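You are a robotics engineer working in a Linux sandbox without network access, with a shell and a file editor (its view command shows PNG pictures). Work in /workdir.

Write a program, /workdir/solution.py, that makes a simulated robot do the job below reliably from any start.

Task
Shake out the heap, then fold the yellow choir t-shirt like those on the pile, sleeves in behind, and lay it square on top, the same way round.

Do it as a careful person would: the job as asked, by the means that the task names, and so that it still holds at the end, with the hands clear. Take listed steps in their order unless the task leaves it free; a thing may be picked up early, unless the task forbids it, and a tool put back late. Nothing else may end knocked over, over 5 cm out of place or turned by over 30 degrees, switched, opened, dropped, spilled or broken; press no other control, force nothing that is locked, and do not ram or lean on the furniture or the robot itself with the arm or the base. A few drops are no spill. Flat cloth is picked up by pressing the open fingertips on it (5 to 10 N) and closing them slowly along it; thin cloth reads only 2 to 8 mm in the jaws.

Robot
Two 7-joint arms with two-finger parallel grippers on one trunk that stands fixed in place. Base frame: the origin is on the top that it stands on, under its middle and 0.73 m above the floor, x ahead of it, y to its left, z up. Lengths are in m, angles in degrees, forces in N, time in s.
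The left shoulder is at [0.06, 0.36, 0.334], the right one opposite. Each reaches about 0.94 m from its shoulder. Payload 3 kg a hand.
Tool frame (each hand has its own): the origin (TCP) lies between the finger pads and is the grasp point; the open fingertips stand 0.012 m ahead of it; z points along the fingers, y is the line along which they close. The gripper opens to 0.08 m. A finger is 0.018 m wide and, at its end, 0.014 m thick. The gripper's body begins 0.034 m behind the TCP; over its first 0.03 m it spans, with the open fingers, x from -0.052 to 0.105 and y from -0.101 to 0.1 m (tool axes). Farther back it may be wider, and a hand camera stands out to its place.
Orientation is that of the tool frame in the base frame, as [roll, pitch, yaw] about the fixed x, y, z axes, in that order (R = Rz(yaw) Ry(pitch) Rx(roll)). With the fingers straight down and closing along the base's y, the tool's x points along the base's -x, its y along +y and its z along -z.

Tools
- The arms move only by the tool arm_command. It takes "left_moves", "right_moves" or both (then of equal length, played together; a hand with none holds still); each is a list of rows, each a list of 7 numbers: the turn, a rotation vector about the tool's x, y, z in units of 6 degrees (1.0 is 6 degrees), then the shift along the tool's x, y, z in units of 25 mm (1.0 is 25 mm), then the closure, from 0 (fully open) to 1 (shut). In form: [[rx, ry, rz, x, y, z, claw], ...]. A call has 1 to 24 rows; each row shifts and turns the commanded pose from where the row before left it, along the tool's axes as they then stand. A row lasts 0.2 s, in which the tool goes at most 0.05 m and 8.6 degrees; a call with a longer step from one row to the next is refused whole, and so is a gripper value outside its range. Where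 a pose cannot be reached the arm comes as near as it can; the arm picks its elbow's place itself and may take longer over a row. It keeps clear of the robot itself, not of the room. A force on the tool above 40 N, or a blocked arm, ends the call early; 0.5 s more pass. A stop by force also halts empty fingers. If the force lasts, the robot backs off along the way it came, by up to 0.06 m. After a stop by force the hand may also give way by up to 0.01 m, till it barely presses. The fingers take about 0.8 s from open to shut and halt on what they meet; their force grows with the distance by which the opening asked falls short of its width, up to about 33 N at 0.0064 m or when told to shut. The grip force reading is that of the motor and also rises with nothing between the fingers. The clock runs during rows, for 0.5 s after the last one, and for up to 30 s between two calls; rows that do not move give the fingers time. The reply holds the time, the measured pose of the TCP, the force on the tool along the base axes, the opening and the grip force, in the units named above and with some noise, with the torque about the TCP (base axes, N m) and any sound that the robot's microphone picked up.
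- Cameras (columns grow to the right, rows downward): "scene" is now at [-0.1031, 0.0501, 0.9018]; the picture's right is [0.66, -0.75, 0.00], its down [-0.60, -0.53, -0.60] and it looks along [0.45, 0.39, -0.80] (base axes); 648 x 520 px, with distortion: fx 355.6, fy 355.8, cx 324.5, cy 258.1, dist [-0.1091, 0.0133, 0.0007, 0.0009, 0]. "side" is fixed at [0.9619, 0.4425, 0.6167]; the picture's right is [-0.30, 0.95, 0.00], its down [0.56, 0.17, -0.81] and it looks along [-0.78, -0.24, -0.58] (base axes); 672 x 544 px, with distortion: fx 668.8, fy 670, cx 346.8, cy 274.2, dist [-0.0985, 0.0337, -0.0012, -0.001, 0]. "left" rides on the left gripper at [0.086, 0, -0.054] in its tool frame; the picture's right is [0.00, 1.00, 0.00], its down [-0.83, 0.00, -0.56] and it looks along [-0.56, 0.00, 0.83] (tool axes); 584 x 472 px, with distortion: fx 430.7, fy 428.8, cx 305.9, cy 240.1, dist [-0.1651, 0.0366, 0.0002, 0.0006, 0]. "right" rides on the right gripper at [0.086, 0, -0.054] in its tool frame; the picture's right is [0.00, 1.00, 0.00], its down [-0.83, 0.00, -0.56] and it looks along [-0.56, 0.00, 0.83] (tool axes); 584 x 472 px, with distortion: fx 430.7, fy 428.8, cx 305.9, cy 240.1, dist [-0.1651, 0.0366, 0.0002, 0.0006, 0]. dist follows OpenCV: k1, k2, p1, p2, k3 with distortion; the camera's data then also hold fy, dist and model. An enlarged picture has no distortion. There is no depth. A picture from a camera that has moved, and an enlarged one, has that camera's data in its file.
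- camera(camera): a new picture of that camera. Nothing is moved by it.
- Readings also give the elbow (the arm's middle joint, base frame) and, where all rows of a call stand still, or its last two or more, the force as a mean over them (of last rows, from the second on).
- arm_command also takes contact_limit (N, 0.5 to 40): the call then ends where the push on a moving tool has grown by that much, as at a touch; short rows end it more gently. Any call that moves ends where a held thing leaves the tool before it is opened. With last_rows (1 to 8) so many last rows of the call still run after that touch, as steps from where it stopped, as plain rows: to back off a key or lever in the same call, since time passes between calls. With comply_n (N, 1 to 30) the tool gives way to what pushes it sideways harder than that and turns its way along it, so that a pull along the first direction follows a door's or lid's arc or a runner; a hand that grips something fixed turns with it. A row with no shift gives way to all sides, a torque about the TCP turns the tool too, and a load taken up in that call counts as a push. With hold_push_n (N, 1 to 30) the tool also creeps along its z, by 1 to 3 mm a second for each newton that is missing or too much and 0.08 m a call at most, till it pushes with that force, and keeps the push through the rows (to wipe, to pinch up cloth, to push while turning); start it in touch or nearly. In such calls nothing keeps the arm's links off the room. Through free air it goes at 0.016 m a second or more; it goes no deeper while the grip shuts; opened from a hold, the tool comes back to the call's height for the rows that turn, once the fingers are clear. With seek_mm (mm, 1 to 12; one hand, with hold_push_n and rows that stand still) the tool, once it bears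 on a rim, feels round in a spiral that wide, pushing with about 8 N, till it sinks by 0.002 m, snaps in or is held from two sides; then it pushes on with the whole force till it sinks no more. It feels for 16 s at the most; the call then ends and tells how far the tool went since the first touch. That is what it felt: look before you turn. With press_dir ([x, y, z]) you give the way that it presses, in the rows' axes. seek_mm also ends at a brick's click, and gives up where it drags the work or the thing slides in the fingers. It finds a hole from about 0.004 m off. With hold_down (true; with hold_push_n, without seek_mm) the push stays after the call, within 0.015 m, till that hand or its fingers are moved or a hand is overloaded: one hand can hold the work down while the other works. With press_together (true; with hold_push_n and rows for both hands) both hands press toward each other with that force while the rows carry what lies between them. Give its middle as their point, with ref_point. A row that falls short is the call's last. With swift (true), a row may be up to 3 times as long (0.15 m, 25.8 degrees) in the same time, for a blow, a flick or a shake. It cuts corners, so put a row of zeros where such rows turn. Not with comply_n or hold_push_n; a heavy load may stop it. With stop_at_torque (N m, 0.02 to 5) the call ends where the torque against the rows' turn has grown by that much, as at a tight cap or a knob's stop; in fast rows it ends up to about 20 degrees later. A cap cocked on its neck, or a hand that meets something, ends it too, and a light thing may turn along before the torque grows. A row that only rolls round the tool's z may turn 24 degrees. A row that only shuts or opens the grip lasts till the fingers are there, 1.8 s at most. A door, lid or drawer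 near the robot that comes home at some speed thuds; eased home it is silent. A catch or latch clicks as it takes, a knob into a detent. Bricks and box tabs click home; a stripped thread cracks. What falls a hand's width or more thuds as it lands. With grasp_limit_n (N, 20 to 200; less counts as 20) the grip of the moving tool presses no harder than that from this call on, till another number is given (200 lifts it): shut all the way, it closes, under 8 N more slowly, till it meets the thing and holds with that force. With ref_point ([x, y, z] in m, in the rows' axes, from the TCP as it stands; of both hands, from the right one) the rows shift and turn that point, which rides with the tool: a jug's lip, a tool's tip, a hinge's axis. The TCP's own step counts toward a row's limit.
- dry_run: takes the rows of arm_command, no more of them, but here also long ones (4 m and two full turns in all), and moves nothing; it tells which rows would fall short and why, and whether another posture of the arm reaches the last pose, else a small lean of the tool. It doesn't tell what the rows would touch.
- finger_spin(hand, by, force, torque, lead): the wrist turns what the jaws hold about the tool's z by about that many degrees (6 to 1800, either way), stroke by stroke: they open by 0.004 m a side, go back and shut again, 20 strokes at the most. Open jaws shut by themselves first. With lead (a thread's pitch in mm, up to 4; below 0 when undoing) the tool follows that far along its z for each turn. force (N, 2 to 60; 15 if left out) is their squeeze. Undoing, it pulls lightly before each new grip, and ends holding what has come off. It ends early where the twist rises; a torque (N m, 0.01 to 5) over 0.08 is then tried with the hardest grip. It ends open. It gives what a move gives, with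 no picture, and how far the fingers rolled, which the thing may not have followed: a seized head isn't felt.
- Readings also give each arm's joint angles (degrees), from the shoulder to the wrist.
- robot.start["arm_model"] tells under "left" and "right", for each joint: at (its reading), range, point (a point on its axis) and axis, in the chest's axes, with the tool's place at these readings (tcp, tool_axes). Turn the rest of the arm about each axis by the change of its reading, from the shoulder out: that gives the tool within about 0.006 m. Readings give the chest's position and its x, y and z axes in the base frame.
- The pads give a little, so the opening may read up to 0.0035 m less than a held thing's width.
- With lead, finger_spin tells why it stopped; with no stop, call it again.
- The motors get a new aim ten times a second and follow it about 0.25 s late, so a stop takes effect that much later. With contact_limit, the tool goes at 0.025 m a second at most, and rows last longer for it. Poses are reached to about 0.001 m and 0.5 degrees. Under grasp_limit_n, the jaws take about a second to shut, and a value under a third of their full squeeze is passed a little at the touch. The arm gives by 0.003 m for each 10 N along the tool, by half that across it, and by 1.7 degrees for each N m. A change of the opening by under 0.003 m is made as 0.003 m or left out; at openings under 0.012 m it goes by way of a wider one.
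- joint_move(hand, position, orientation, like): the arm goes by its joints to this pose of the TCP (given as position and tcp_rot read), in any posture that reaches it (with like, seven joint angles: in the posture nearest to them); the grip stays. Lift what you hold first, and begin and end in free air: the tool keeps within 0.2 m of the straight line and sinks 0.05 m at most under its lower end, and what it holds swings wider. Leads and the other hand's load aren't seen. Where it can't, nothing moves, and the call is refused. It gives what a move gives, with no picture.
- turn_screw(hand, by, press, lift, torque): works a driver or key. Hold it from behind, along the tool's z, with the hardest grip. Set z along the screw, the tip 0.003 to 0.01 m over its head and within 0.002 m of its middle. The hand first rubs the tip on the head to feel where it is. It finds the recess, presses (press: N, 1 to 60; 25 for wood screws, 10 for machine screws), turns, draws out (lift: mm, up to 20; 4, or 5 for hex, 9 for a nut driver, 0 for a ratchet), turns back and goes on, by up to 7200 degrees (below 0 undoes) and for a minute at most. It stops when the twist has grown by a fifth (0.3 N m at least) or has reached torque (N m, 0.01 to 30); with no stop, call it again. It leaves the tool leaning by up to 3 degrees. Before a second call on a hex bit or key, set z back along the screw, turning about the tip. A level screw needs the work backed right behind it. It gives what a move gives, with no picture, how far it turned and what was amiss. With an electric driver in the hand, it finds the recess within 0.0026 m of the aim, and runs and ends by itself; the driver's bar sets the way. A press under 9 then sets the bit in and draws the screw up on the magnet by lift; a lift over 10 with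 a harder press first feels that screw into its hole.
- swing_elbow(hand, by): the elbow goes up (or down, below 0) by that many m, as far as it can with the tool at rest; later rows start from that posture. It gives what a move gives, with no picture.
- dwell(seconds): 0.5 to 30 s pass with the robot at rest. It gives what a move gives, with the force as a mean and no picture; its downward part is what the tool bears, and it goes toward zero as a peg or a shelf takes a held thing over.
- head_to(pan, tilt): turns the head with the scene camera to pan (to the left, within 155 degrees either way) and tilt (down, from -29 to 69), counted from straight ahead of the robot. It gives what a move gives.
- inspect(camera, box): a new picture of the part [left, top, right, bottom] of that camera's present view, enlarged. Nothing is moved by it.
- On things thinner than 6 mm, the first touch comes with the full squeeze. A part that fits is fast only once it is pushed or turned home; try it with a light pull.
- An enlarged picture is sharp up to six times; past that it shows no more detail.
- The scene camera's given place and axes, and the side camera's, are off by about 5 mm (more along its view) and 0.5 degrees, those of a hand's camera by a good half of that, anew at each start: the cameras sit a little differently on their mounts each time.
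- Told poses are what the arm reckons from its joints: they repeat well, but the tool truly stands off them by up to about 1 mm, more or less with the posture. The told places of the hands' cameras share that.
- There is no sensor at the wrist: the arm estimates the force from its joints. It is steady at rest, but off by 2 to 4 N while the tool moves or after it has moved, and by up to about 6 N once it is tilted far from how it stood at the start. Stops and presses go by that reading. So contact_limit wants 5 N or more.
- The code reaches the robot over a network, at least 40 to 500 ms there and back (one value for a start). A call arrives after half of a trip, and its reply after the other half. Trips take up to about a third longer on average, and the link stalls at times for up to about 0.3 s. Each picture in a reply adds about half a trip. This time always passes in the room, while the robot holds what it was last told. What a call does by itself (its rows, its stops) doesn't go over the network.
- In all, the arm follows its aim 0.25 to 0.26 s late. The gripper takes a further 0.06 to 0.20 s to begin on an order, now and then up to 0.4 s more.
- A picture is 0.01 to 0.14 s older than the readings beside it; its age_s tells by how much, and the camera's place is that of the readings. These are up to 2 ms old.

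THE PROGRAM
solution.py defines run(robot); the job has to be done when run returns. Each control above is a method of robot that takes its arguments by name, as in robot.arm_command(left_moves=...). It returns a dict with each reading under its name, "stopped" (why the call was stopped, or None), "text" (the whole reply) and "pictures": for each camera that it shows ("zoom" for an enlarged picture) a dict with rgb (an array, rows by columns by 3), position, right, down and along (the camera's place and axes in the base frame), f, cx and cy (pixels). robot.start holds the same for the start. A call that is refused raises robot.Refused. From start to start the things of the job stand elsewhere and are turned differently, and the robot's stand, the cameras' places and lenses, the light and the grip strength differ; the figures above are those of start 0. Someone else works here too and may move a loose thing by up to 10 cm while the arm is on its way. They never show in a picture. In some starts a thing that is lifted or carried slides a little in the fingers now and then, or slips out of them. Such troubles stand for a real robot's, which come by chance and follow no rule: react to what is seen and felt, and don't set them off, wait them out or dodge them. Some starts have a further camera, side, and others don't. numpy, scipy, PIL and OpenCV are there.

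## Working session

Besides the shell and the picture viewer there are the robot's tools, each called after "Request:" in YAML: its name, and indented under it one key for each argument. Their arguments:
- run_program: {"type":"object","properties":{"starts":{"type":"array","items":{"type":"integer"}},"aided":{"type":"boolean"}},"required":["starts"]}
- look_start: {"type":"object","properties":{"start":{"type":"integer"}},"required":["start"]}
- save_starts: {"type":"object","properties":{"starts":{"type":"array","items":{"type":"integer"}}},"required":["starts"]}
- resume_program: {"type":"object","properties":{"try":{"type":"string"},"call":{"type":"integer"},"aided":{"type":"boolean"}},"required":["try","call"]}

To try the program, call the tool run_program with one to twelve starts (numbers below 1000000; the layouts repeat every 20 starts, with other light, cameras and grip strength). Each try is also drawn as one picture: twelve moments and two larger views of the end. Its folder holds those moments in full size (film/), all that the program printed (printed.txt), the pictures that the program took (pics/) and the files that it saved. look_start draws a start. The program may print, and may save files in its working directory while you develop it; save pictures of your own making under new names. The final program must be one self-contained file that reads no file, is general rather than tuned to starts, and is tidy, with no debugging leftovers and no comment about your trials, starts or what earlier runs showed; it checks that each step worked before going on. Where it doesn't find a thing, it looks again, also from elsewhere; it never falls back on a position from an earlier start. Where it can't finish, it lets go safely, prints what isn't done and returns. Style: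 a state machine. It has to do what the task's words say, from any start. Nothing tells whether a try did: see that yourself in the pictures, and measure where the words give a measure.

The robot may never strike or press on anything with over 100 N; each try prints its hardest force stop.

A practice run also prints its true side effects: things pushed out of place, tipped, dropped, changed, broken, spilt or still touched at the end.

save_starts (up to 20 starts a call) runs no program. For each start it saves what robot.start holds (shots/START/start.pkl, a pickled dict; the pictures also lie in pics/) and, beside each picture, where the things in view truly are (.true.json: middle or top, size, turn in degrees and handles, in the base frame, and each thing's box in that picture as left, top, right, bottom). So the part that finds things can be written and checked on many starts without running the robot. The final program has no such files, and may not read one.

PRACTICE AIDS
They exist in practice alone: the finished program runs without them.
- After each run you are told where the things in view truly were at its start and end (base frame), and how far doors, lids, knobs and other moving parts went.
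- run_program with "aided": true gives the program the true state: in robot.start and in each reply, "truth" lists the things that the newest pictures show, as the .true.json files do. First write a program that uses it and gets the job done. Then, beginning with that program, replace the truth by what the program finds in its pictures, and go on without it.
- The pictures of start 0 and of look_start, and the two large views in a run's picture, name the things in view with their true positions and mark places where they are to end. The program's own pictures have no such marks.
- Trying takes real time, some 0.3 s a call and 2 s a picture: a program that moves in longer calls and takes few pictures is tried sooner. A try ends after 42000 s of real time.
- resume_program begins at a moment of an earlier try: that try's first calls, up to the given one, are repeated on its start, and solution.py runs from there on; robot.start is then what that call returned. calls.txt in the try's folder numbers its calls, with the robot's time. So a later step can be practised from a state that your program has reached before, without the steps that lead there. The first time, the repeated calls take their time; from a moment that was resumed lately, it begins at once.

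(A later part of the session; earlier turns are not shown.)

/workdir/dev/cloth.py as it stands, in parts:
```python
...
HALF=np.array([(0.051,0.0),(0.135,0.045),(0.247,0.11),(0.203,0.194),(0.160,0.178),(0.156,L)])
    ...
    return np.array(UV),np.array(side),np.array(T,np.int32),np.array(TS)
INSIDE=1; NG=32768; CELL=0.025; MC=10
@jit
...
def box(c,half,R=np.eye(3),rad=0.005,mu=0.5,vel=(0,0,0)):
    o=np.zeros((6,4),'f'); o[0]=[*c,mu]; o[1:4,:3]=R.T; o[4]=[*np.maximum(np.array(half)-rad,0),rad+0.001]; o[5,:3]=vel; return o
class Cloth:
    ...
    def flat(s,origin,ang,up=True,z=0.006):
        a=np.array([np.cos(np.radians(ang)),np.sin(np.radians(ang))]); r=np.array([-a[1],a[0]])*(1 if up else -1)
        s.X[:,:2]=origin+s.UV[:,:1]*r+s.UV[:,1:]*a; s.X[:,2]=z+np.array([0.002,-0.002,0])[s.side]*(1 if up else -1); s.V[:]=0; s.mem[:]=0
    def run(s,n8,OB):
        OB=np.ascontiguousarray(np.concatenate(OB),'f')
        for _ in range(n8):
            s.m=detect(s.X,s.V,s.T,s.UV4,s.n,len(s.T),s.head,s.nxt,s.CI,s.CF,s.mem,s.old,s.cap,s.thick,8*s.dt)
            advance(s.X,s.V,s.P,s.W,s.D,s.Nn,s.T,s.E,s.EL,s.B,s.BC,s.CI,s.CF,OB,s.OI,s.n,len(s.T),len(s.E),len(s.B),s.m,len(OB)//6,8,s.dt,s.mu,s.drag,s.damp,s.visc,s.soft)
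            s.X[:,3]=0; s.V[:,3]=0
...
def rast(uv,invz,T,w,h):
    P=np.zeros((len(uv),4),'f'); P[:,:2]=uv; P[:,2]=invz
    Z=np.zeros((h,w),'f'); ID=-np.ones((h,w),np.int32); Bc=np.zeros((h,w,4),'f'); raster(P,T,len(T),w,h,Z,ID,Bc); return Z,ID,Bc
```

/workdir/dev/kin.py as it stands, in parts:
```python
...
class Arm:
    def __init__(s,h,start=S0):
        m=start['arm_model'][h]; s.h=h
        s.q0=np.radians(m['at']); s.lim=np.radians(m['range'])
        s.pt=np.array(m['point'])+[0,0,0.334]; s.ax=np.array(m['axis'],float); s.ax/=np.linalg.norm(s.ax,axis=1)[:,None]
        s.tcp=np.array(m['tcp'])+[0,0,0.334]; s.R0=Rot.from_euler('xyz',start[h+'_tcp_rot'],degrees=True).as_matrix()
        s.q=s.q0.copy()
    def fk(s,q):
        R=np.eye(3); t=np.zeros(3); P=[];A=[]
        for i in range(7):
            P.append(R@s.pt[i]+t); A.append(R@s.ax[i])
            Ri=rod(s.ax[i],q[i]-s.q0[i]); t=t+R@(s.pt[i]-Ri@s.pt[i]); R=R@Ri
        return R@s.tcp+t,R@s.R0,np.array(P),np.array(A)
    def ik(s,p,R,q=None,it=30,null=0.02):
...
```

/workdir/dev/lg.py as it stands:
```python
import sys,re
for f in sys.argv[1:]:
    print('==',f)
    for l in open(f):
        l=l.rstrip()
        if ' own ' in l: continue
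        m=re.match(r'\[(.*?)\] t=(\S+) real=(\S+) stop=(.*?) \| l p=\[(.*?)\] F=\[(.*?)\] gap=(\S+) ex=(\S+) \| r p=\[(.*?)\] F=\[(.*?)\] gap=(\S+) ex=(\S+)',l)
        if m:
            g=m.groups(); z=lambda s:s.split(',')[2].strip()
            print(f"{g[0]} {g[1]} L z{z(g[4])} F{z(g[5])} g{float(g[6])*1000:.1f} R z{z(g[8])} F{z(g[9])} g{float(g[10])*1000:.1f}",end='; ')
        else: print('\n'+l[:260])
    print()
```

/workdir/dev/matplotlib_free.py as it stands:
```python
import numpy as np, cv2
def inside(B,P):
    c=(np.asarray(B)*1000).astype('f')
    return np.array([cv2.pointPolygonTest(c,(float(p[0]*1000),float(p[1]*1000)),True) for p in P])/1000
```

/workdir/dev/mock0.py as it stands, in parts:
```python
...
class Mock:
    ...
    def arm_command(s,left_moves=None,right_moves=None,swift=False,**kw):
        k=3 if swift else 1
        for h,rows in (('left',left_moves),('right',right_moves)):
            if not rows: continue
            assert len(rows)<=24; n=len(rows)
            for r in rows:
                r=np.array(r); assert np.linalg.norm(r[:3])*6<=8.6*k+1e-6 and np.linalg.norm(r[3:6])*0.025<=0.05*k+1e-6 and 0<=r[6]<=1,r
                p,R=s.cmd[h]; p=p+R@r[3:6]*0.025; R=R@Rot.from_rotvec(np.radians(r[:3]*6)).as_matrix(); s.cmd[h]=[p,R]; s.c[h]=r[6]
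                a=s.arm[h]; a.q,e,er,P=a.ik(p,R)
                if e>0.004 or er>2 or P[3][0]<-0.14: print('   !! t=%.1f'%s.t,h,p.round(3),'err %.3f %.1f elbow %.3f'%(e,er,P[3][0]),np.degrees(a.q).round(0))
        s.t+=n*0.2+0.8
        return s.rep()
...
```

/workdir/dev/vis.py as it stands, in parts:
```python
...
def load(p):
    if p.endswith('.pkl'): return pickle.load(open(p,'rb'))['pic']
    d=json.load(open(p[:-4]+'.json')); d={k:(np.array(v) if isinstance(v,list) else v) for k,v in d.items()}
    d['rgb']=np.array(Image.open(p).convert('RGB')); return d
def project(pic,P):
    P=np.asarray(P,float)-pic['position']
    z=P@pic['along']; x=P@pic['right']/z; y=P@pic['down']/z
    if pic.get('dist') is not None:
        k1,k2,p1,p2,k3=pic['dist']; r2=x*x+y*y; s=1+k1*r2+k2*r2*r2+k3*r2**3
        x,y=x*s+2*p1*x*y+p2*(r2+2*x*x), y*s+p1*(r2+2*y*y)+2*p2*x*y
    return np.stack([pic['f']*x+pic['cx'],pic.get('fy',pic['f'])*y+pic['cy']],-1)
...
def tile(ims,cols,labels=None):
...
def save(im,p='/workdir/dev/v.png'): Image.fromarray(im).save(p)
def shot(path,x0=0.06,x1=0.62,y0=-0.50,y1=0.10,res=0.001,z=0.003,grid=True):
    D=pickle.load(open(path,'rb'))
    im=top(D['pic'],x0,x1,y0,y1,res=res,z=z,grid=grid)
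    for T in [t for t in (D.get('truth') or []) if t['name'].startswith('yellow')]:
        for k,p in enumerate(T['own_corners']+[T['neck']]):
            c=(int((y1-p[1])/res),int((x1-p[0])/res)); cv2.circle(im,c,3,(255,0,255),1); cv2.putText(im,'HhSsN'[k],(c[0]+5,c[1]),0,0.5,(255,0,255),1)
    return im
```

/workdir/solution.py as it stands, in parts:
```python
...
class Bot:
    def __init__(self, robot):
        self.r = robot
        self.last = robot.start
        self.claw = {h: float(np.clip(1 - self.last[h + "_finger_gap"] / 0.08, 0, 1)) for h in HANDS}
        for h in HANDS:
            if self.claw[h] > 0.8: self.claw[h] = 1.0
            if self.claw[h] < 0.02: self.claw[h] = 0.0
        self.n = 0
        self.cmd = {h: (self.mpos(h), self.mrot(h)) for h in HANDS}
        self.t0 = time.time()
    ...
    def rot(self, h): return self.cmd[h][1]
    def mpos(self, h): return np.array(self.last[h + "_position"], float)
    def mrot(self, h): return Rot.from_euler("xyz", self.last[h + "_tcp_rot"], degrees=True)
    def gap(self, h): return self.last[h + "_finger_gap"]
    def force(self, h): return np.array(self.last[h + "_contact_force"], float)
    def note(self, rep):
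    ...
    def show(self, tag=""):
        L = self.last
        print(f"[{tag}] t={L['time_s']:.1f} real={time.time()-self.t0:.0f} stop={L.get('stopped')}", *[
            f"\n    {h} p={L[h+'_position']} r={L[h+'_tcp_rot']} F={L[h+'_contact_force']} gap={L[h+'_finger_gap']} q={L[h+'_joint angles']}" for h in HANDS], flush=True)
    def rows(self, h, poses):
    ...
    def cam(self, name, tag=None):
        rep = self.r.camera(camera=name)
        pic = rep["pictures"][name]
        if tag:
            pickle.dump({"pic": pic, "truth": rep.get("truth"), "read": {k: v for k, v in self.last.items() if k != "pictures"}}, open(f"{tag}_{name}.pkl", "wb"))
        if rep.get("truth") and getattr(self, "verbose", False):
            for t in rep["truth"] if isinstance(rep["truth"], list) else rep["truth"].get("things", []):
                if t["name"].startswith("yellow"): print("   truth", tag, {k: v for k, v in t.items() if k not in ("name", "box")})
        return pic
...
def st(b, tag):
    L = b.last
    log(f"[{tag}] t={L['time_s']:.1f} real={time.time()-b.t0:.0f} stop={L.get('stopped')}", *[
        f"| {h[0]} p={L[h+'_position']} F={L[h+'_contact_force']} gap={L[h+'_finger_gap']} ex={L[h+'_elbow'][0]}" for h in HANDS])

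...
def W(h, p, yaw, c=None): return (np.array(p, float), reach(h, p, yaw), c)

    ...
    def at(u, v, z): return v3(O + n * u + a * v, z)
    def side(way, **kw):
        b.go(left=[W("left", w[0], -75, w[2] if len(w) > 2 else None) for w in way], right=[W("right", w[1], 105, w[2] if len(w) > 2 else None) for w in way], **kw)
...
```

View /workdir/dev/v.png

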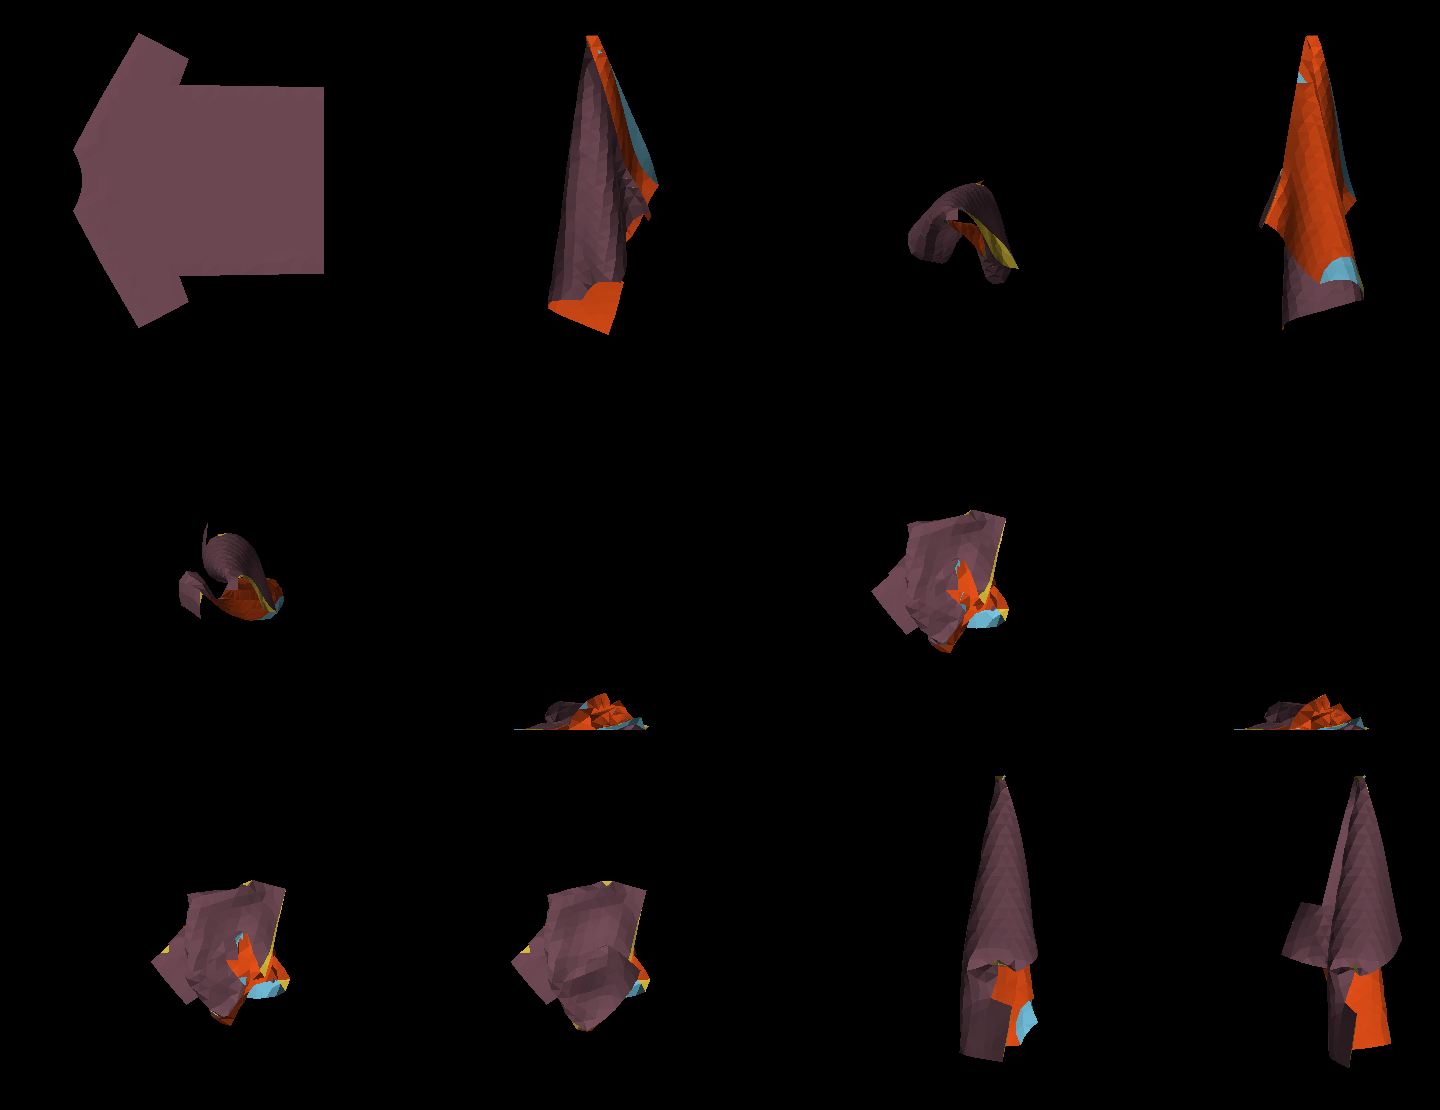

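```bash
cd /workdir/dev; sed -i 's/INSIDE=1;/INSIDE=-1;/' cloth.py; cat > render.py <<'E'
import numpy as np, cv2
from cloth import *
from vis import project
TR=0.0006; TU0=-0.27; TW=int(0.54/TR); TH=int(0.44/TR)
def px(P): return np.round((np.asarray(P)-[TU0,-0.01])/TR*8).astype(np.int32)
def texture(rng):
    out=[]
    for sd in (0,1):
        n=cv2.GaussianBlur(rng.normal(size=(TH,TW)).astype('f'),(0,0),1.8); n/=n.std()
        k=np.zeros((TH,TW),np.uint8); band=k.copy()
        def line(P,w=2,im=k,c=255):
            for m in (1,-1): cv2.polylines(im,[px(np.array(P)*[m,1])],False,c,w,cv2.LINE_AA,3)
        t=np.linspace(0,1,20)[:,None]; arm=(1-t)**2*[0.135,0.045]+2*t*(1-t)*[0.118,0.13]+t**2*[0.160,0.178]
        for o in (0,0.006): line(arm-[o,0],3)
        line([[0,L-0.014],[0.16,L-0.014]],3); line([[0,L-0.006],[0.16,L-0.006]],20,band)
        d=np.array([-0.887,-0.462])
        line(HALF[2:4]+d*0.013,3); line(HALF[2:4]+d*0.006,20,band)
        a=np.linspace(0,np.pi/2+0.4,20)
        for o in (0.009,0.014):
            line(np.stack([(0.051+o)*np.sin(a),(0.058+o)*np.cos(a)],1) if sd==0 else np.stack([(0.051+o)*np.sin(a),(0.016+o)*np.cos(a)+0.008*np.sin(a)**4],1),3)
        im=np.array([0.74,0.60,0.19],'f')*((1+0.045*n)*(1-0.27*cv2.GaussianBlur(k,(0,0),1)/255)*(1+0.04*band/255))[...,None]
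        if sd==0:
            def paint(m,c,al=0.9):
                m=cv2.GaussianBlur(m,(0,0),1.5)[...,None]/255*al; im[:]=im*(1-m)+m*np.array(c)
            for txt,v,hw in (('MONDAY',0.09,0.055),('CHOIR',0.187,0.047)):
                (w,h),_=cv2.getTextSize(txt,0,2,7); m=np.zeros((h+8,w),np.uint8); cv2.putText(m,txt,(0,h+2),0,2,255,7)
                M=np.zeros((TH,TW),np.uint8); (a,b),(c,d)=px([[-hw,v-0.011],[hw,v+0.011]])//8; M[b:d,a:c]=cv2.resize(m,(c-a,d-b)); paint(M,(0.33,0.29,0.25))
            M=np.zeros((TH,TW),np.uint8)
            for j in range(5): line([[0,0.116+0.0105*j],[0.062,0.116+0.0105*j]],3,M)
            paint(M,(0.33,0.29,0.25),0.35); M=M*0
            for u,v in ((-0.036,0.158),(0,0.148),(0.034,0.152)):
                cv2.circle(M,tuple(px([u,v]).tolist()),int(0.0065/TR*8),255,-1,8,3); cv2.polylines(M,[px([[u+0.005,v],[u+0.005,v-0.033]])],False,255,5,8,3)
            paint(M,(0.66,0.2,0.08))
        out.append(im.astype('f'))
    return np.vstack(out)
def gridmesh(o,a,b,n,m):
    I,J=np.meshgrid(np.arange(n+1),np.arange(m+1),indexing='ij'); V=np.array(o)+I.reshape(-1,1)/n*np.array(a)+J.reshape(-1,1)/m*np.array(b)
    k=(I*(m+1)+J)[:-1,:-1].ravel(); return V,np.vstack([np.stack([k,k+m+1,k+1],1),np.stack([k+1,k+m+1,k+m+2],1)])
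def boxmesh(c,half,R=np.eye(3)):
    S=np.array([[x,y,z] for x in(-1,1) for y in(-1,1) for z in(-1,1)]); Q=[(0,1,3,2),(4,6,7,5),(0,4,5,1),(2,3,7,6),(0,2,6,4),(1,5,7,3)]
    V=(S*half)@R.T+c; V=V[np.array(Q).ravel()]; return V,np.array([t for q in range(6) for t in((4*q,4*q+1,4*q+2),(4*q,4*q+2,4*q+3))])
_,CT=gridmesh([0,0,0],[1,0,0],[0,1,0],9,12)
def capsule(a,b,r):
    a,b=np.array(a,float),np.array(b,float); z=b-a+1e-6; z/=np.linalg.norm(z); x=np.cross(z,[0.3,0.5,0.81]); x/=np.linalg.norm(x); y=np.cross(z,x)
    th=np.r_[np.linspace(-np.pi/2,0,5),np.linspace(0,np.pi/2,5)]; ph=np.linspace(0,2*np.pi,13)
    V=np.where((np.arange(10)<5)[:,None,None],a,b)+r*(np.sin(th)[:,None,None]*z+np.cos(th)[:,None,None]*(np.cos(ph)[:,None]*x+np.sin(ph)[:,None]*y))
    return V.reshape(-1,3),CT
def vnorm(V,T):
    N=np.cross(V[T[:,1]]-V[T[:,0]],V[T[:,2]]-V[T[:,0]]); out=np.zeros_like(V)
    for j in range(3): np.add.at(out,T[:,j],N)
    return out/(np.linalg.norm(out,axis=1)[:,None]+1e-12)
def clothmesh(c):
    V=[];T=[];U=[];n=0
    for sd in (0,1):
        V.append(c.X[:,:3].astype(float)); T.append(c.T[c.TS==sd]+n); U.append((c.UV-[TU0,-0.01])/TR+[0,TH*sd]); n+=c.n
    return np.vstack(V),np.vstack(T),np.vstack(U)
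def render(cam,w,h,items,tex,rng,gain=1.0):
    """items: (V,T,colour or uv array, casts)"""
    V=[];T=[];A=[];n=0;cast=[]
    for v,t,c,k in items:
        a=np.zeros((len(v),8),'f'); a[:,:3]=vnorm(v,t)
        if np.ndim(c)==2: a[:,6:]=c; a[:,3:6]=-1
        else: a[:,3:6]=c
        V.append(v); T.append(t+n); A.append(a); n+=len(v); cast.append(np.full(len(t),k))
    V=np.vstack(V); T=np.ascontiguousarray(np.vstack(T),np.int32); A=np.vstack(A); cast=np.concatenate(cast)
    z=(V-cam['position'])@cam['along']; lat=np.linalg.norm(np.cross(V-cam['position'],cam['along']),axis=1)
    ok=(z>0.012)&(lat<(1.5 if cam.get('dist') is not None else 5)*z)
    with np.errstate(all='ignore'): uv=np.nan_to_num(project(cam,V)).clip(-1e4,1e4)
    Z,ID,Bc=rast(uv,np.where(ok,1/np.maximum(z,1e-3),-1),T,w,h)
    im=np.empty((h,w,3),'f'); im[:]=(0.27,0.17,0.11); m=ID>=0; t=T[ID[m]]; b=Bc[m]
    AP=np.hstack([A,V]).astype('f'); a=AP[t[:,0]]*b[:,:1]+AP[t[:,1]]*b[:,1:2]+AP[t[:,2]]*b[:,2:3]
    N,col,P=a[:,:3],a[:,3:6],a[:,8:]; N/=np.linalg.norm(N,axis=1)[:,None]+1e-9; N*=np.sign(((cam['position']-P)*N).sum(1))[:,None].astype('f')
    k=col[:,0]<0
    if k.any():
        U=np.zeros((h,w,2),'f'); U[m]=a[:,6:8]; col[k]=cv2.remap(tex,U[...,0],U[...,1],cv2.INTER_LINEAR)[m][k]
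    lit=np.full(len(P),0.10,'f'); TC=np.ascontiguousarray(T[cast]); res=0.002
    for az,el in [(0,85),(20,55),(110,50),(200,58),(290,52)]:
        d=np.array([np.cos(np.radians(az))*np.cos(np.radians(el)),np.sin(np.radians(az))*np.cos(np.radians(el)),np.sin(np.radians(el))]); y=np.cross(d,[1,0,0.]); y/=np.linalg.norm(y); M=np.array([np.cross(y,d),y,d]).astype('f')
        q=(V-[0.35,0.05,0])@M.T; S,_,_=rast(q[:,:2]/res+[200,350],q[:,2]+2,TC,400,700)
        q=(P+N*0.002-np.array([0.35,0.05,0],'f'))@M.T; s=S[(q[:,1]/res+350.5).astype(int).clip(0,699),(q[:,0]/res+200.5).astype(int).clip(0,399)]
        lit+=0.21*np.maximum(N@M[2],0)*np.clip(1-(s-q[:,2]-2.001)/0.003,0,1)
    im[m]=col*(lit**0.62)[:,None]
    im=cv2.GaussianBlur(im,(0,0),0.7)*255*gain+rng.normal(size=(h,w,3)).astype('f')*2
    return im.clip(0,255).astype(np.uint8)
E
cat > mock.py <<'E'
import sys; sys.path.insert(0,'/workdir/dev')
import pickle, json, numpy as np, os
from kin import *
from render import *
import collide
class Refused(Exception): pass
def rz(a): return Rot.from_euler('z',a,degrees=True).as_matrix()
TABLE=box([0.1475,0.16,-0.05],[0.3975,0.72,0.05],rad=0.012,mu=0.7)
class Mock:
    Refused=Refused
    def __init__(s,n,seed=0,layers='auto',heap=True,ik=True,slip=0.0,tmu=0.6,film=None,**kw):
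        s.rng=np.random.default_rng(seed*100+n); s.layers=layers; s.useik=ik; s.slip=slip; s.film=film; s.frames=[]
        s.S=S=pickle.load(open(f'/workdir/shots/{n%20}/start.pkl','rb'))
        s.T=json.load(open(f'/workdir/shots/{n%20}/pics/000_scene.true.json'))['things']
        s.pile=[t for t in s.T if t['name'].startswith('folded')][0]; s.pc=np.array(s.pile['centre'][:2]); s.pR=rz(s.pile['yaw']-90)
        s.arm={h:Arm(h,S) for h in ('left','right')}; s.t=0; s.c=Cloth(**kw); s.tex=texture(s.rng)
        s.cmd={h:list(a.fk(a.q)[:2]) for h,a in s.arm.items()}; s.pose={h:list(v) for h,v in s.cmd.items()}
        s.gap={h:0.08 for h in s.arm}; s.want=dict(s.gap); s.held={h:None for h in s.arm}; s.F={h:0 for h in s.arm}; s.headpos=list(S['head pan, tilt']); s.quiet=0
        tb=TABLE.copy(); tb[0,3]=tmu
        s.OB=[box([*s.pc,0.0],[0.108,0.09,0.048],s.pR,rad=0.014,mu=0.6),box([*s.pc,-0.014],[0.135,0.11,0.02],s.pR,rad=0.005,mu=0.5),
              box([0.045,0.36,0.1],[0.085,0.075,0.2],rad=0.06),box([0.045,-0.36,0.1],[0.085,0.075,0.2],rad=0.06),tb]
        s.err=(s.rng.normal(size=3)*0.003,Rot.from_rotvec(s.rng.normal(size=3)*np.radians(0.3)).as_matrix()); s.gain=s.rng.uniform(0.75,1.1)
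        s.warn=[]
        if heap: s.makeheap(n,seed)
        else: s.c.flat([0.33,0.0],-90)
        s.start=None
    def begin(s):
        s.t=0; s.start=s.rep(); s.start['arm_model']=s.S['arm_model']; s.start['pictures']={k:s.pic(k) for k in ('scene','left','right')}; return s
    def makeheap(s,n,seed):
        c=s.c; k=(n+7*seed)%24; f=f'/workdir/dev/heaps/{k}_{c.n}.npy'
        if not os.path.exists(f):
            r=np.random.default_rng(k); c.flat([0,0.2],-90,up=k%2); big=[box([0,0,-0.05],[2,2,0.05],rad=0.012,mu=0.8)]
            g=np.linalg.norm(c.UV-c.UV[r.integers(c.n)],axis=1)<0.025; c.W[g]=0
            for v,T in (([0,0,0.4],1.2),([0,0,0],1.2),([0,0,-0.3],1.4)): c.D[g,:3]=v; c.run(int(T*250),big)
            c.W[:]=1; c.run(250,big); os.makedirs(os.path.dirname(f),exist_ok=True); np.save(f,c.X)
        X=np.load(f); X[:,:2]-=(X[:,:2].max(0)+X[:,:2].min(0))/2; X[:,:3]=X[:,:3]@rz(s.rng.uniform(0,360)).T
        X[:,:2]+=[min(0.425,0.54-X[:,0].max()),max(0.47,s.pc[1]+0.12-X[:,1].min())]; c.X[:]=X; c.V[:]=0; c.mem[:]=0; c.run(100,s.OB)
    def support(s,p):
        l=(np.array(p[:2])-s.pc)@s.pR[:2,:2]
        return 0.048 if abs(l[0])<0.115 and abs(l[1])<0.097 else 0.006 if abs(l[0])<0.14 and abs(l[1])<0.115 else 0.0 if p[0]<0.552 else -1
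    def topmap(s,res=0.002):
        X=s.c.X; return rast(np.stack([X[:,0]/res,(X[:,1]+0.7)/res],1),X[:,2]+1,s.c.T,400,800)
    def grab(s,h):
        c=s.c; p,R=s.pose[h]; g=s.gap[h]; l=(c.X[:,:3]-p)@R
        pressed=s.F[h]>0.5; zmax=0.03 if pressed else 0.013
        k=(abs(l[:,0])<0.0145)&(abs(l[:,1])<g/2+0.005)&(l[:,2]<zmax)&(l[:,2]>-0.035)&(c.W>0.5)
        Z,ID,_=s.topmap(); at=lambda P:Z[((P[...,1]+0.7)/0.002+0.5).astype(int).clip(0,799),(P[...,0]/0.002+0.5).astype(int).clip(0,399)]
        on=[at(p+R@[0,sg*(g/2+0.005),0.012])>0 for sg in(1,-1)]
        if pressed and not any(on) and not at(p+R@[0,0,0.012])>0: k[:]=False
        if pressed and k.any() and (s.layers=='top' or s.layers=='auto' and all(on)):
            vis=at(c.X)-1<c.X[:,2]+0.0012
            if (k&vis).any(): k&=vis
        k=np.flatnonzero(k)
        if len(k):
            uv=c.UV[k]; groups=len({(c.side[j]==0,)+tuple(np.round(c.UV[j]-uv[0],1)) for j in k})
            s.held[h]=dict(k=k,l=l[k],g=g,pressed=pressed,thick=0.0019*min(4,max(1,round(len(k)/3.5))),f=0,tent=min(g/2,0.02))
        else: s.held[h]=dict(k=k,thick=0.0)
    def tick(s,poses,n8=5):
        c=s.c; dt=n8*8*c.dt; s.t+=dt; active=False; OB=[]
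        for h in s.arm:
            p,R=poses[h]; p=p.copy(); zs=s.support(p)+0.003+max((R@[x,y,0.012])[2]*-1 for x in(-0.009,0.009) for y in(-s.gap[h]/2-0.007,s.gap[h]/2+0.007))
            s.F[h]=max(0,(zs+0.0003-p[2])*3300); p[2]=max(p[2],zs); vel=(p-s.pose[h][0])/dt; s.pose[h]=[p,R]
            H=s.held[h]
            if s.want[h]<s.gap[h]-0.0015 and H is None and s.gap[h]>0.008: s.grab(h); H=s.held[h]
            lo=H['thick'] if H else 0; g0=s.gap[h]; s.gap[h]=max(lo,g0+np.clip(s.want[h]-g0,-0.1*dt,0.1*dt))
            if H and (s.gap[h]>g0+1e-5 and s.gap[h]>0.006 or len(H['k'])==0 and s.gap[h]>0.001 and abs(s.want[h]-s.gap[h])<1e-4 or len(H['k']) and s.gap[h]>0.012 and np.linalg.norm(vel)>0.05):
                c.W[H['k']]=1; s.held[h]=H=None; active=True
            if H and len(H['k']) and s.slip and np.linalg.norm(vel)>0.1 and p[2]>0.1 and s.rng.random()<s.slip*dt:
                c.W[H['k']]=1; H.update(k=H['k'][:0],thick=0.0); s.say('slip',h)
            if H and len(H['k']):
                H['f']=f=max(H['f'],1-(s.gap[h]-lo)/max(H['g']-lo,1e-4)); l=H['l'].copy(); y=l[:,1].copy(); q=1-0.85*f
                l[:,1]=np.clip(y,-H['g']/2,H['g']/2)*q+(y-np.clip(y,-H['g']/2,H['g']/2))
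                if H['pressed']: l[:,2]-=np.maximum(H['tent']-abs(y)*H['tent']/(H['g']/2),0)*np.sqrt(1-q*q)*0.9
                c.W[H['k']]=0; c.D[H['k'],:3]=(p+l@R.T-c.X[H['k'],:3])/dt; active|=abs(c.D[H['k']]).max()>0.002
                e=np.isin(c.E,H['k']).sum(1)==1; st=np.linalg.norm(c.X[c.E[e,0]]-c.X[c.E[e,1]],axis=1)/c.EL[e]
                if f>0.95 and len(st) and np.sort(st)[-2:].mean()>1.5:
                    s.say('overstretch',h,round(st.max(),2)); c.W[H['k']]=1; H.update(k=H['k'][:0],thick=0.0)
            cen=p+R@[0.0265,0,-0.064]
            if np.abs(c.X[:,:3]-cen).max(1).min()<0.11: OB.append(box(cen,[0.06,0.085,0.03],R,rad=0.025,mu=0.2,vel=vel)); active|=np.linalg.norm(vel)>0.002
            low=min((p+R@[x,y,-0.034])[2]-s.support(p+R@[x,y,-0.034]) for x in(-0.052,0.105) for y in(-0.1,0.1))
            if low<0: s.say('body hits',h,round(low,3))
        s.quiet=0 if active or np.percentile(abs(c.V),99)>0.012 else s.quiet+dt
        if s.quiet<0.3: c.run(n8,OB+s.OB)
        if s.film and s.t>=len(s.frames)*s.film: s.frames.append((s.t,c.X.copy(),{h:(v[0].copy(),v[1].copy(),s.gap[h]) for h,v in s.pose.items()}))
    def say(s,*a):
        if not s.warn or s.warn[-1][1][:2]!=a[:2] or s.t-s.warn[-1][0]>2: print('   !! t=%.1f'%s.t,*a); s.warn.append((s.t,a))
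    def idle(s,T):
        for _ in range(int(round(T/0.02))): s.tick(s.cmd)
    def truth(s):
        X=s.c.X[:,:3]; K=X[s.c.keys].round(3).tolist(); Z,_,_=s.topmap()
        return [dict(name='yellow choir t-shirt',centre=X.mean(0).round(3).tolist(),top_z=float(X[:,2].max()),own_corners=K[:4],neck=K[4],lies_open=round(float((Z>0).sum()*4e-6/0.1485),2))]+[t for t in s.T if not t['name'].startswith('yellow')]
    def rep(s,stopped=None,text=''):
        r={'stopped':stopped,'time_s':round(s.t,1),'text':text,'pictures':{},'truth':s.truth(),'head pan, tilt':s.headpos}
        for h,a in s.arm.items():
            p,M=s.pose[h]
            r.update({h+'_position':p.round(4).tolist(),h+'_tcp_rot':Rot.from_matrix(M).as_euler('xyz',degrees=True).round(1).tolist(),h+'_finger_gap':round(s.gap[h],4),h+'_contact_force':[0,0,round(s.F[h],1)],h+'_elbow':a.fk(a.q)[2][3].round(3).tolist(),h+'_joint angles':np.degrees(a.q).round(1).tolist()})
        return r
    def arm_command(s,left_moves=None,right_moves=None,swift=False,contact_limit=None,hold_push_n=None,**kw):
        k=3 if swift else 1; M={h:r for h,r in (('left',left_moves),('right',right_moves)) if r}; n=len(next(iter(M.values()))); text=''
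        assert all(len(r)==n for r in M.values()) and 1<=n<=24
        for rows in M.values():
            for r in rows: assert (np.linalg.norm(r[:3])*6<=8.6*k+1e-6 or np.linalg.norm(r[:2])<1e-6 and abs(r[2])<=4) and np.linalg.norm(r[3:6])*0.025<=0.05*k+1e-6 and 0<=r[6]<=1,r
        s.idle(0.1); sm={h:list(v) for h,v in s.cmd.items()}
        def follow(goal):
            for h in sm:
                sm[h]=[sm[h][0]+(goal[h][0]-sm[h][0])*0.22,sm[h][1]@Rot.from_rotvec(Rot.from_matrix(sm[h][1].T@goal[h][1]).as_rotvec()*0.22).as_matrix()]
            s.tick(sm)
        for j in range(n):
            old={h:list(v) for h,v in s.cmd.items()}; q0={h:a.q.copy() for h,a in s.arm.items()}
            for h,rows in M.items():
                r=np.array(rows[j]); p,R=s.cmd[h]; s.cmd[h]=[p+R@r[3:6]*0.025,R@Rot.from_rotvec(np.radians(r[:3]*6)).as_matrix()]; s.want[h]=0.08*(1-r[6])
                if hold_push_n: s.cmd[h][0][2]=s.support(p)+0.013
                if s.useik:
                    a=s.arm[h]; a.q,e,er,P=a.ik(*s.cmd[h])
                    if e>0.004 or er>2: s.say('reach',h,s.cmd[h][0].round(3),round(e,3),round(er,1),np.degrees(a.q).round(0))
                    if P[3][0]<-0.14: s.say('elbow',h,P[3].round(3))
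            if s.useik:
                d,which=collide.clearance(s.arm['left'],s.arm['right'])
                if d<0: s.say('arms meet','',round(d,3),which,s.cmd['left'][0].round(2),s.cmd['right'][0].round(2))
            m=int(10*max(1,max(np.degrees(abs(a.q-q0[h])).max() for h,a in s.arm.items())/(30 if swift else 14)))
            for u in range(1,m+1):
                follow({h:[old[h][0]+(s.cmd[h][0]-old[h][0])*u/m,old[h][1]@Rot.from_rotvec(Rot.from_matrix(old[h][1].T@s.cmd[h][1]).as_rotvec()*u/m).as_matrix()] for h in old})
            if max(s.F.values())>40: s.say('force',s.F)
        for _ in range(25): follow(s.cmd)
        s.idle(0.1); return s.rep(text=text)
    def dry_run(s,**k): return s.rep()
    def dwell(s,seconds): s.idle(seconds); return s.rep()
    def head_to(s,pan,tilt): s.idle(1.7); s.headpos=[pan,tilt]; return s.rep()
    def camdata(s,name):
        d={k:v for k,v in s.S['pictures'][name].items() if k!='rgb'}
        if name=='scene':
            pan,t=s.headpos; t=np.radians(t); R=rz(pan); al=np.array([np.cos(t),0,-np.sin(t)]); dn=np.array([-np.sin(t),0,-np.cos(t)])
            d.update(position=R@(np.array([0.0632,0,-0.0014]))+[-0.15,0,0.90],right=R@[0,-1,0],down=R@dn,along=R@al)
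        else:
            p,R=s.pose[name]; d.update(position=p+R@[0.086,0,-0.054],right=R[:,1].copy(),down=R@[-0.829,0,-0.559],along=R@[-0.559,0,0.829])
        return d
    def items(s,arms=True):
        c=s.c; V,T,U=clothmesh(c); it=[(V,T,U,True),(*gridmesh([-0.25,-0.56,0],[0.795,0,0],[0,1.44,0],20,36),(0.16,0.27,0.2),False)]
        it+=[(*boxmesh([*s.pc,0.003],[0.135,0.11,0.003],s.pR),(0.75,0.6,0.38),True),(*boxmesh([*s.pc+s.pR[:2,0]*0.004,0.026],[0.102,0.089,0.021],s.pR),(0.74,0.60,0.19),True)]
        V,T=gridmesh([-0.108,-0.089,0.048],[0.216,0,0],[0,0.178,0],4,4); it.append((V@s.pR.T+[*s.pc,0],T,(V[:,[1,0]]+[-TU0,0.118])/TR,True))
        it+=[(*capsule([0.2,-0.34,-0.03],[0.2,-0.40,-0.03],0.07),(0.6,0.27,0.08),True),(*capsule([0,0,0],[-0.15,0,0.8],0.03),(0.3,0.3,0.33),False),(*boxmesh([0.05,0,0.02],[0.05,0.027,0.02]),(0.4,0.4,0.45),False)]
        for h,a in s.arm.items():
            p,R=s.pose[h]
            if s.useik and arms: it+=[(*capsule(*k),(0.8,0.8,0.78),False) for k in collide.capsules(a)[:-3]]
            it+=[(*boxmesh(p+R@[0,sg*(s.gap[h]/2+0.007),-0.012],[0.009,0.007,0.024],R),(0.1,0.1,0.1),True) for sg in(1,-1)]
            if arms: it+=[(*boxmesh(p+R@[0,0,-0.067],[0.035,0.1,0.033],R),(0.8,0.8,0.78),False),(*boxmesh(p+R@[0.07,0,-0.08],[0.03,0.022,0.016],R),(0.2,0.2,0.2),False)]
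        return it
    def pic(s,name,box=None):
        d=s.camdata(name); h,w=s.S['pictures'][name]['rgb'].shape[:2]
        if box:
            k=min(w/(box[2]-box[0]),h/(box[3]-box[1])); u=cv2.undistortPoints(np.array([[[(box[0]+box[2])/2,(box[1]+box[3])/2]]],float),np.array([[d['f'],0,d['cx']],[0,d['fy'],d['cy']],[0,0,1]]),d['dist'])[0,0]
            f=d['f']*k*0.957; d.update(f=f,cx=w/2-u[0]*f,cy=h/2-u[1]*f); d.pop('dist'); d.pop('fy')
        t=dict(d); e=1 if name=='scene' else 0.5; E=s.err[1] if name=='scene' else np.eye(3)
        t.update(position=d['position']+s.err[0]*e,**{k:E@d[k] for k in('right','down','along')})
        d['rgb']=render(t,w,h,s.items(),s.tex,s.rng,s.gain); return d
    def camera(s,camera):
        s.idle(0.1); p=s.pic(camera); s.idle(0.15); r=s.rep(); r['pictures']={camera:p}; return r
    def inspect(s,camera,box):
        s.idle(0.1); p=s.pic(camera,box); s.idle(0.15); r=s.rep(); r['pictures']={'zoom':p}; return r
    def view(s,eye=(0.33,-0.1,1.5),at=(0.33,-0.1,0),f=850,w=400,h=340,arms=False):
        al=np.subtract(at,eye); al=al/np.linalg.norm(al); r=np.array([0,-1.,0]) if al[2]<-0.99 else np.cross(al,[0,0,1]); r/=np.linalg.norm(r)
        return render(dict(position=np.array(eye),along=al,right=r,down=np.cross(al,r),f=f,cx=w/2,cy=h/2),w,h,s.items(arms),s.tex,s.rng)
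E
cat > collide.py <<'E'
import numpy as np
def capsules(a,q=None):
    x,M,P,A=a.fk(a.q if q is None else q); sh,el,wr=P[0],P[3],P[4]; sg=-1 if a.h=='left' else 1
    fa=A[4]*np.sign(A[4]@(wr-el)); side=A[5]*sg; fl=x-M[:,2]*0.10; top=x-M[:,2]*0.235
    return [([*sh[:2],0.05],sh,0.065),(sh-A[1]*0.055,sh+A[1]*0.055,0.062),(sh,P[2],0.06),(el-A[3]*0.05,el+A[3]*0.05,0.06),(wr-fa*0.38,wr-fa*0.2,0.058),
            (wr-fa*0.2+side*0.04,wr+side*0.07,0.045),(wr,top,0.05),(top,fl,0.045),(x-M[:,2]*0.065-M[:,1]*0.07,x-M[:,2]*0.065+M[:,1]*0.07,0.04),(x-M[:,2]*0.065,x-M[:,2]*0.065+M[:,0]*0.08,0.03),(x,x-M[:,2]*0.04,0.015)]
U=np.linspace(0,1,7)[:,None]
def balls(C): return np.array([np.array(a)*(1-U)+np.array(b)*U for a,b,r in C]),np.array([r for a,b,r in C])
def clearance(l,r,margin=0.04):
    A,ra=balls(capsules(l)); B,rb=balls(capsules(r))
    D=np.linalg.norm(A[:,None,:,None]-B[None,:,None],axis=-1).min((2,3))-ra[:,None]-rb-margin
    return D.min(),tuple(int(v) for v in np.unravel_index(D.argmin(),D.shape))
E
mkdir -p /tmp/m; cat > /tmp/m/t.py <<'E'
import sys,time,os; sys.path.insert(0,'/workdir/dev'); os.chdir('/tmp/m')
from mock import *
from vis import *
import importlib.util
sp=importlib.util.spec_from_file_location('sol','/workdir/solution.py'); sol=importlib.util.module_from_spec(sp); sp.loader.exec_module(sol)
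m=Mock(0,heap=False); c=m.c
c.flat([0.37,0.5],-90+40); m.start=None
# heap with the sleeve tip lying out
m.makeheap(0,0)
c.flat([0.2,0.62],-10); c.X[:,1]-=0; 
m.begin(); t=time.time()
sol.run(m); print(time.time()-t,m.t)
ims=[cv2.resize(load(n+'.pkl')['rgb'],(480,385)) for n in ['h0','l0','d0','d1','ah','f1','bh','f2','f3']]
save(tile(ims,3))
E
cd /tmp/m; sed -i 's/c.flat(\[0.2,0.62\],-10)/c.flat([0.4,0.62],180)/' t.py; python t.py; python /workdir/dev/lg.py log.txt
```

```text
   !! t=2.4 elbow left [-0.142  0.348  0.591]
   !! t=3.9 reach left [0.293 0.382 0.211] 0.006 0.5 [ 48. -90. -65. 174. -65.  93. -19.]
   !! t=16.6 arms meet  -0.01 (8, 5) [ 0.4  -0.27  0.51] [ 0.47 -0.42  0.25]
   !! t=89.0 force {'left': 0, 'right': np.float64(66.34762720701882)}
45.923424243927 94.25999999999839
== log.txt

{'open': 0.03, 'z': 0.013, 'n': 4, 'pin': False, 'inn': 0.008}
g1 touch 7.5 L z0.0239 Fnp.float64(13.9) g50.0 R z0.25 F0 g56.0; g1 shut 10.0 L z0.0174 Fnp.float64(15.6) g1.9 R z0.25 F0 g56.0; shaken 15.6 L z0.6553 F0 g1.9 R z0.25 F0 g56.0; 
hang 0.519 0
laid 19.6 L z0.229 F0 g1.9 R z0.25 F0 g56.0; g2 touch 23.4 L z0.229 F0 g1.9 R z0.0155 Fnp.float64(9.2) g30.0; g2 shut 25.3 L z0.229 F0 g1.9 R z0.0154 Fnp.float64(6.6) g1.9; g2 up 27.0 L z0.229 F0 g1.9 R z0.0637 F0 g1.9; diag 30.8 L z0.4152 F0 g1.9 R z0.42 F0 g1.9; dragged 38.5 L z0.1955 F0 g48.0 R z0.07 F0 g1.9; 
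sleeve 3
g3 touch 42.2 L z0.0194 Fnp.float64(37.9) g30.0 R z0.07 F0 g1.9; g3 shut 44.1 L z0.0173 Fnp.float64(4.8) g1.9 R z0.07 F0 g1.9; g3 up 45.5 L z0.0662 F0 g1.9 R z0.07 F0 g1.9; a up 49.1 L z0.4752 F0 g1.9 R z0.4 F0 g1.9; a dragged 55.4 L z0.0706 F0 g1.9 R z0.04 F0 g1.9; flat1 59.1 L z0.2454 F0 g44.0 R z0.2 F0 g44.0; g4 touch 62.6 L z0.015 Fnp.float64(23.4) g30.0 R z0.015 Fnp.float64(7.6) g30.0; g4 shut 64.5 L z0.015 Fnp.float64(6.9) g1.9 R z0.015 Fnp.float64(7.0) g3.8; g4 up 66.1 L z0.0632 F0 g1.9 R z0.0632 F0 g3.8; b up 69.2 L z0.4752 F0 g1.9 R z0.4 F0 g3.8; b dragged 75.5 L z0.0706 F0 g1.9 R z0.04 F0 g3.8; fold1 79.0 L z0.0174 F0 g1.9 R z0.022 F0 g3.8; g5 touch 86.1 L z0.015 Fnp.float64(23.5) g30.0 R z0.015 Fnp.float64(7.6) g30.0; g5 shut 88.0 L z0.015 Fnp.float64(6.9) g3.8 R z0.015 Fnp.float64(7.0) g1.9; 
far 0.121 0.12 0.052 0.399
fold2 90.4 L z0.0173 F0 g3.8 R z0.022 F0 g1.9; end 93.7 L z0.2454 F0 g44.0 R z0.2 F0 g44.0; 
```

View /workdir/dev/v.png

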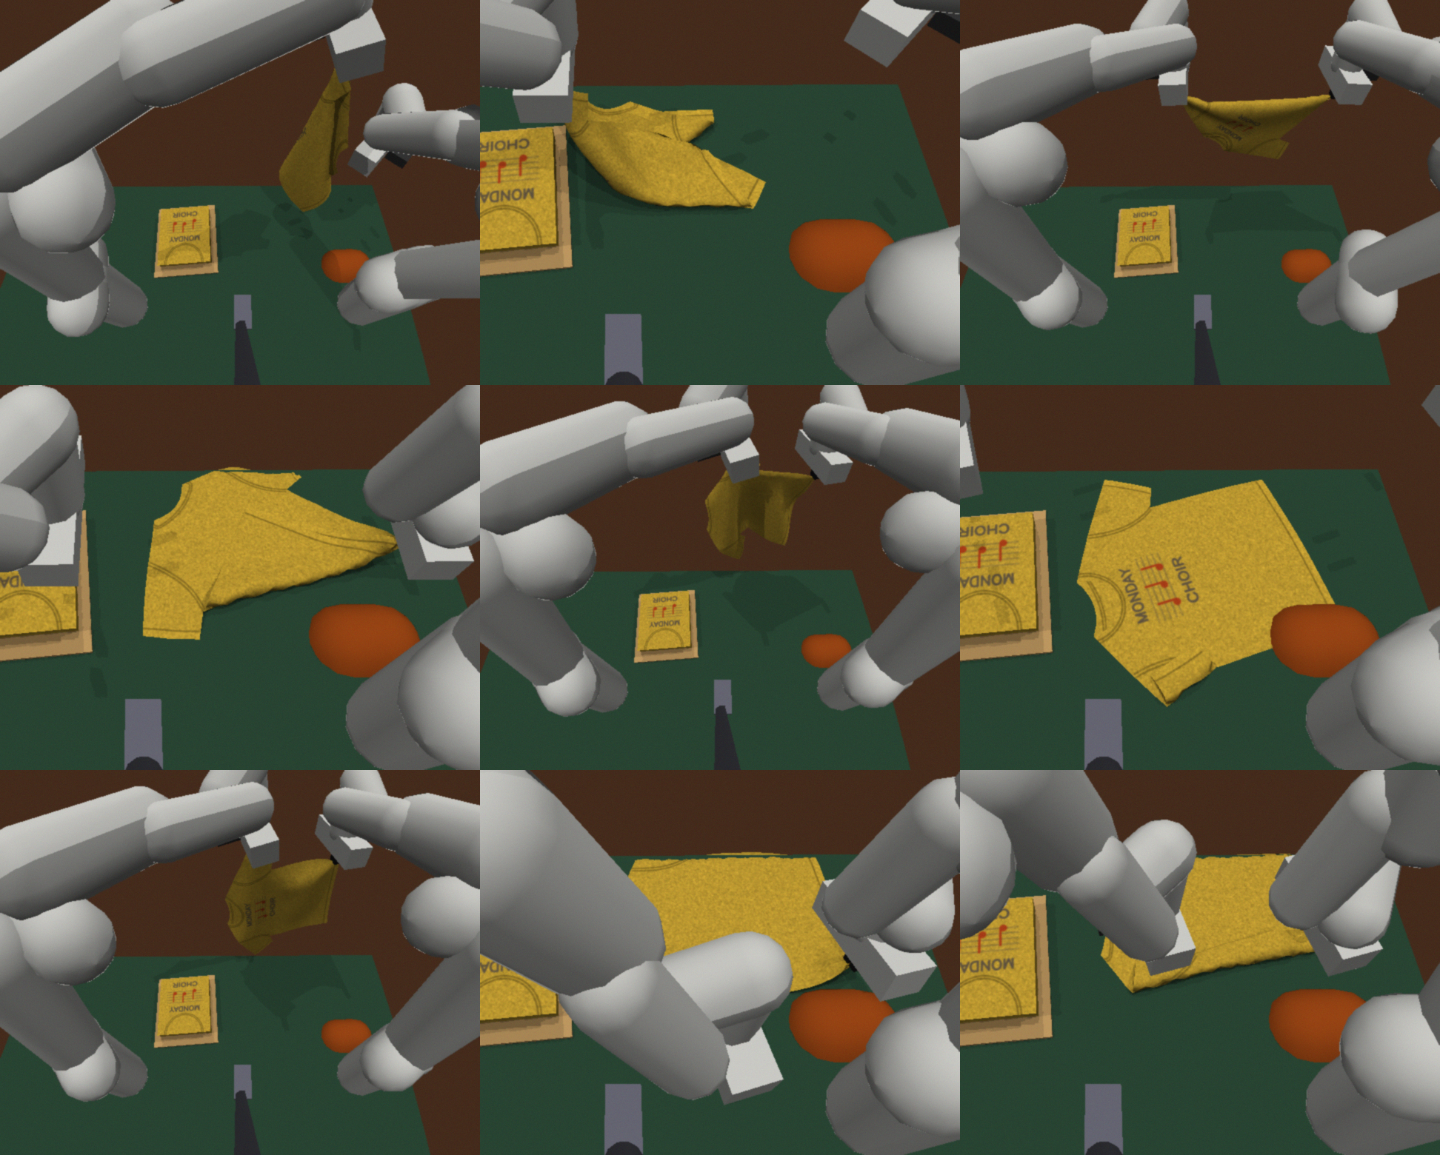

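```bash
cd /workdir/dev; sed -i "s/round(s.F\[h\],1)/round(float(s.F[h]),1)/; s/round(s.gap\[h\],4)/round(float(s.gap[h]),4)/" mock.py; cat > /tmp/m/t.py <<'E'
import sys,time,os; sys.path.insert(0,'/workdir/dev'); d='/tmp/m/'+sys.argv[1]; os.makedirs(d,exist_ok=True); os.chdir(d)
from mock import *
from vis import *
import importlib.util
sp=importlib.util.spec_from_file_location('sol','/workdir/solution.py'); sol=importlib.util.module_from_spec(sp); sp.loader.exec_module(sol)
m=Mock(0,heap=False,**eval(sys.argv[2])); c=m.c
c.flat([0.4,0.62],180)
m.begin(); t=time.time()
sol.run(m); print(time.time()-t,m.t)
E
cd /tmp/m; export OPENBLAS_NUM_THREADS=1; (python t.py a "dict(bend=0.012,mu=0.8,tmu=0.9,soft=0.015)" & python t.py b "dict(bend=0.008,mu=0.8,tmu=0.9,soft=0.05)"; wait) | grep -v '!!'; cd /workdir/dev; python - <<'E'
from vis import *
ims=[]
for d in ('/workdir/runs/005_start0','/tmp/m/a','/tmp/m/b'):
    ims+=[cv2.resize(load(f'{d}/{n}.pkl')['rgb'][20:280,330:530],(280,364),interpolation=cv2.INTER_CUBIC) for n in ('h0','ah')]
    ims+=[shot(f'{d}/{n}.pkl',0.1,0.62,-0.45,0.06,res=0.0014,grid=False) for n in ('d1','f1','f4')]
save(tile(ims,5))
E
```

```text
53.0073561668396 96.159999999998
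53.910916566848755 93.73999999999849
```

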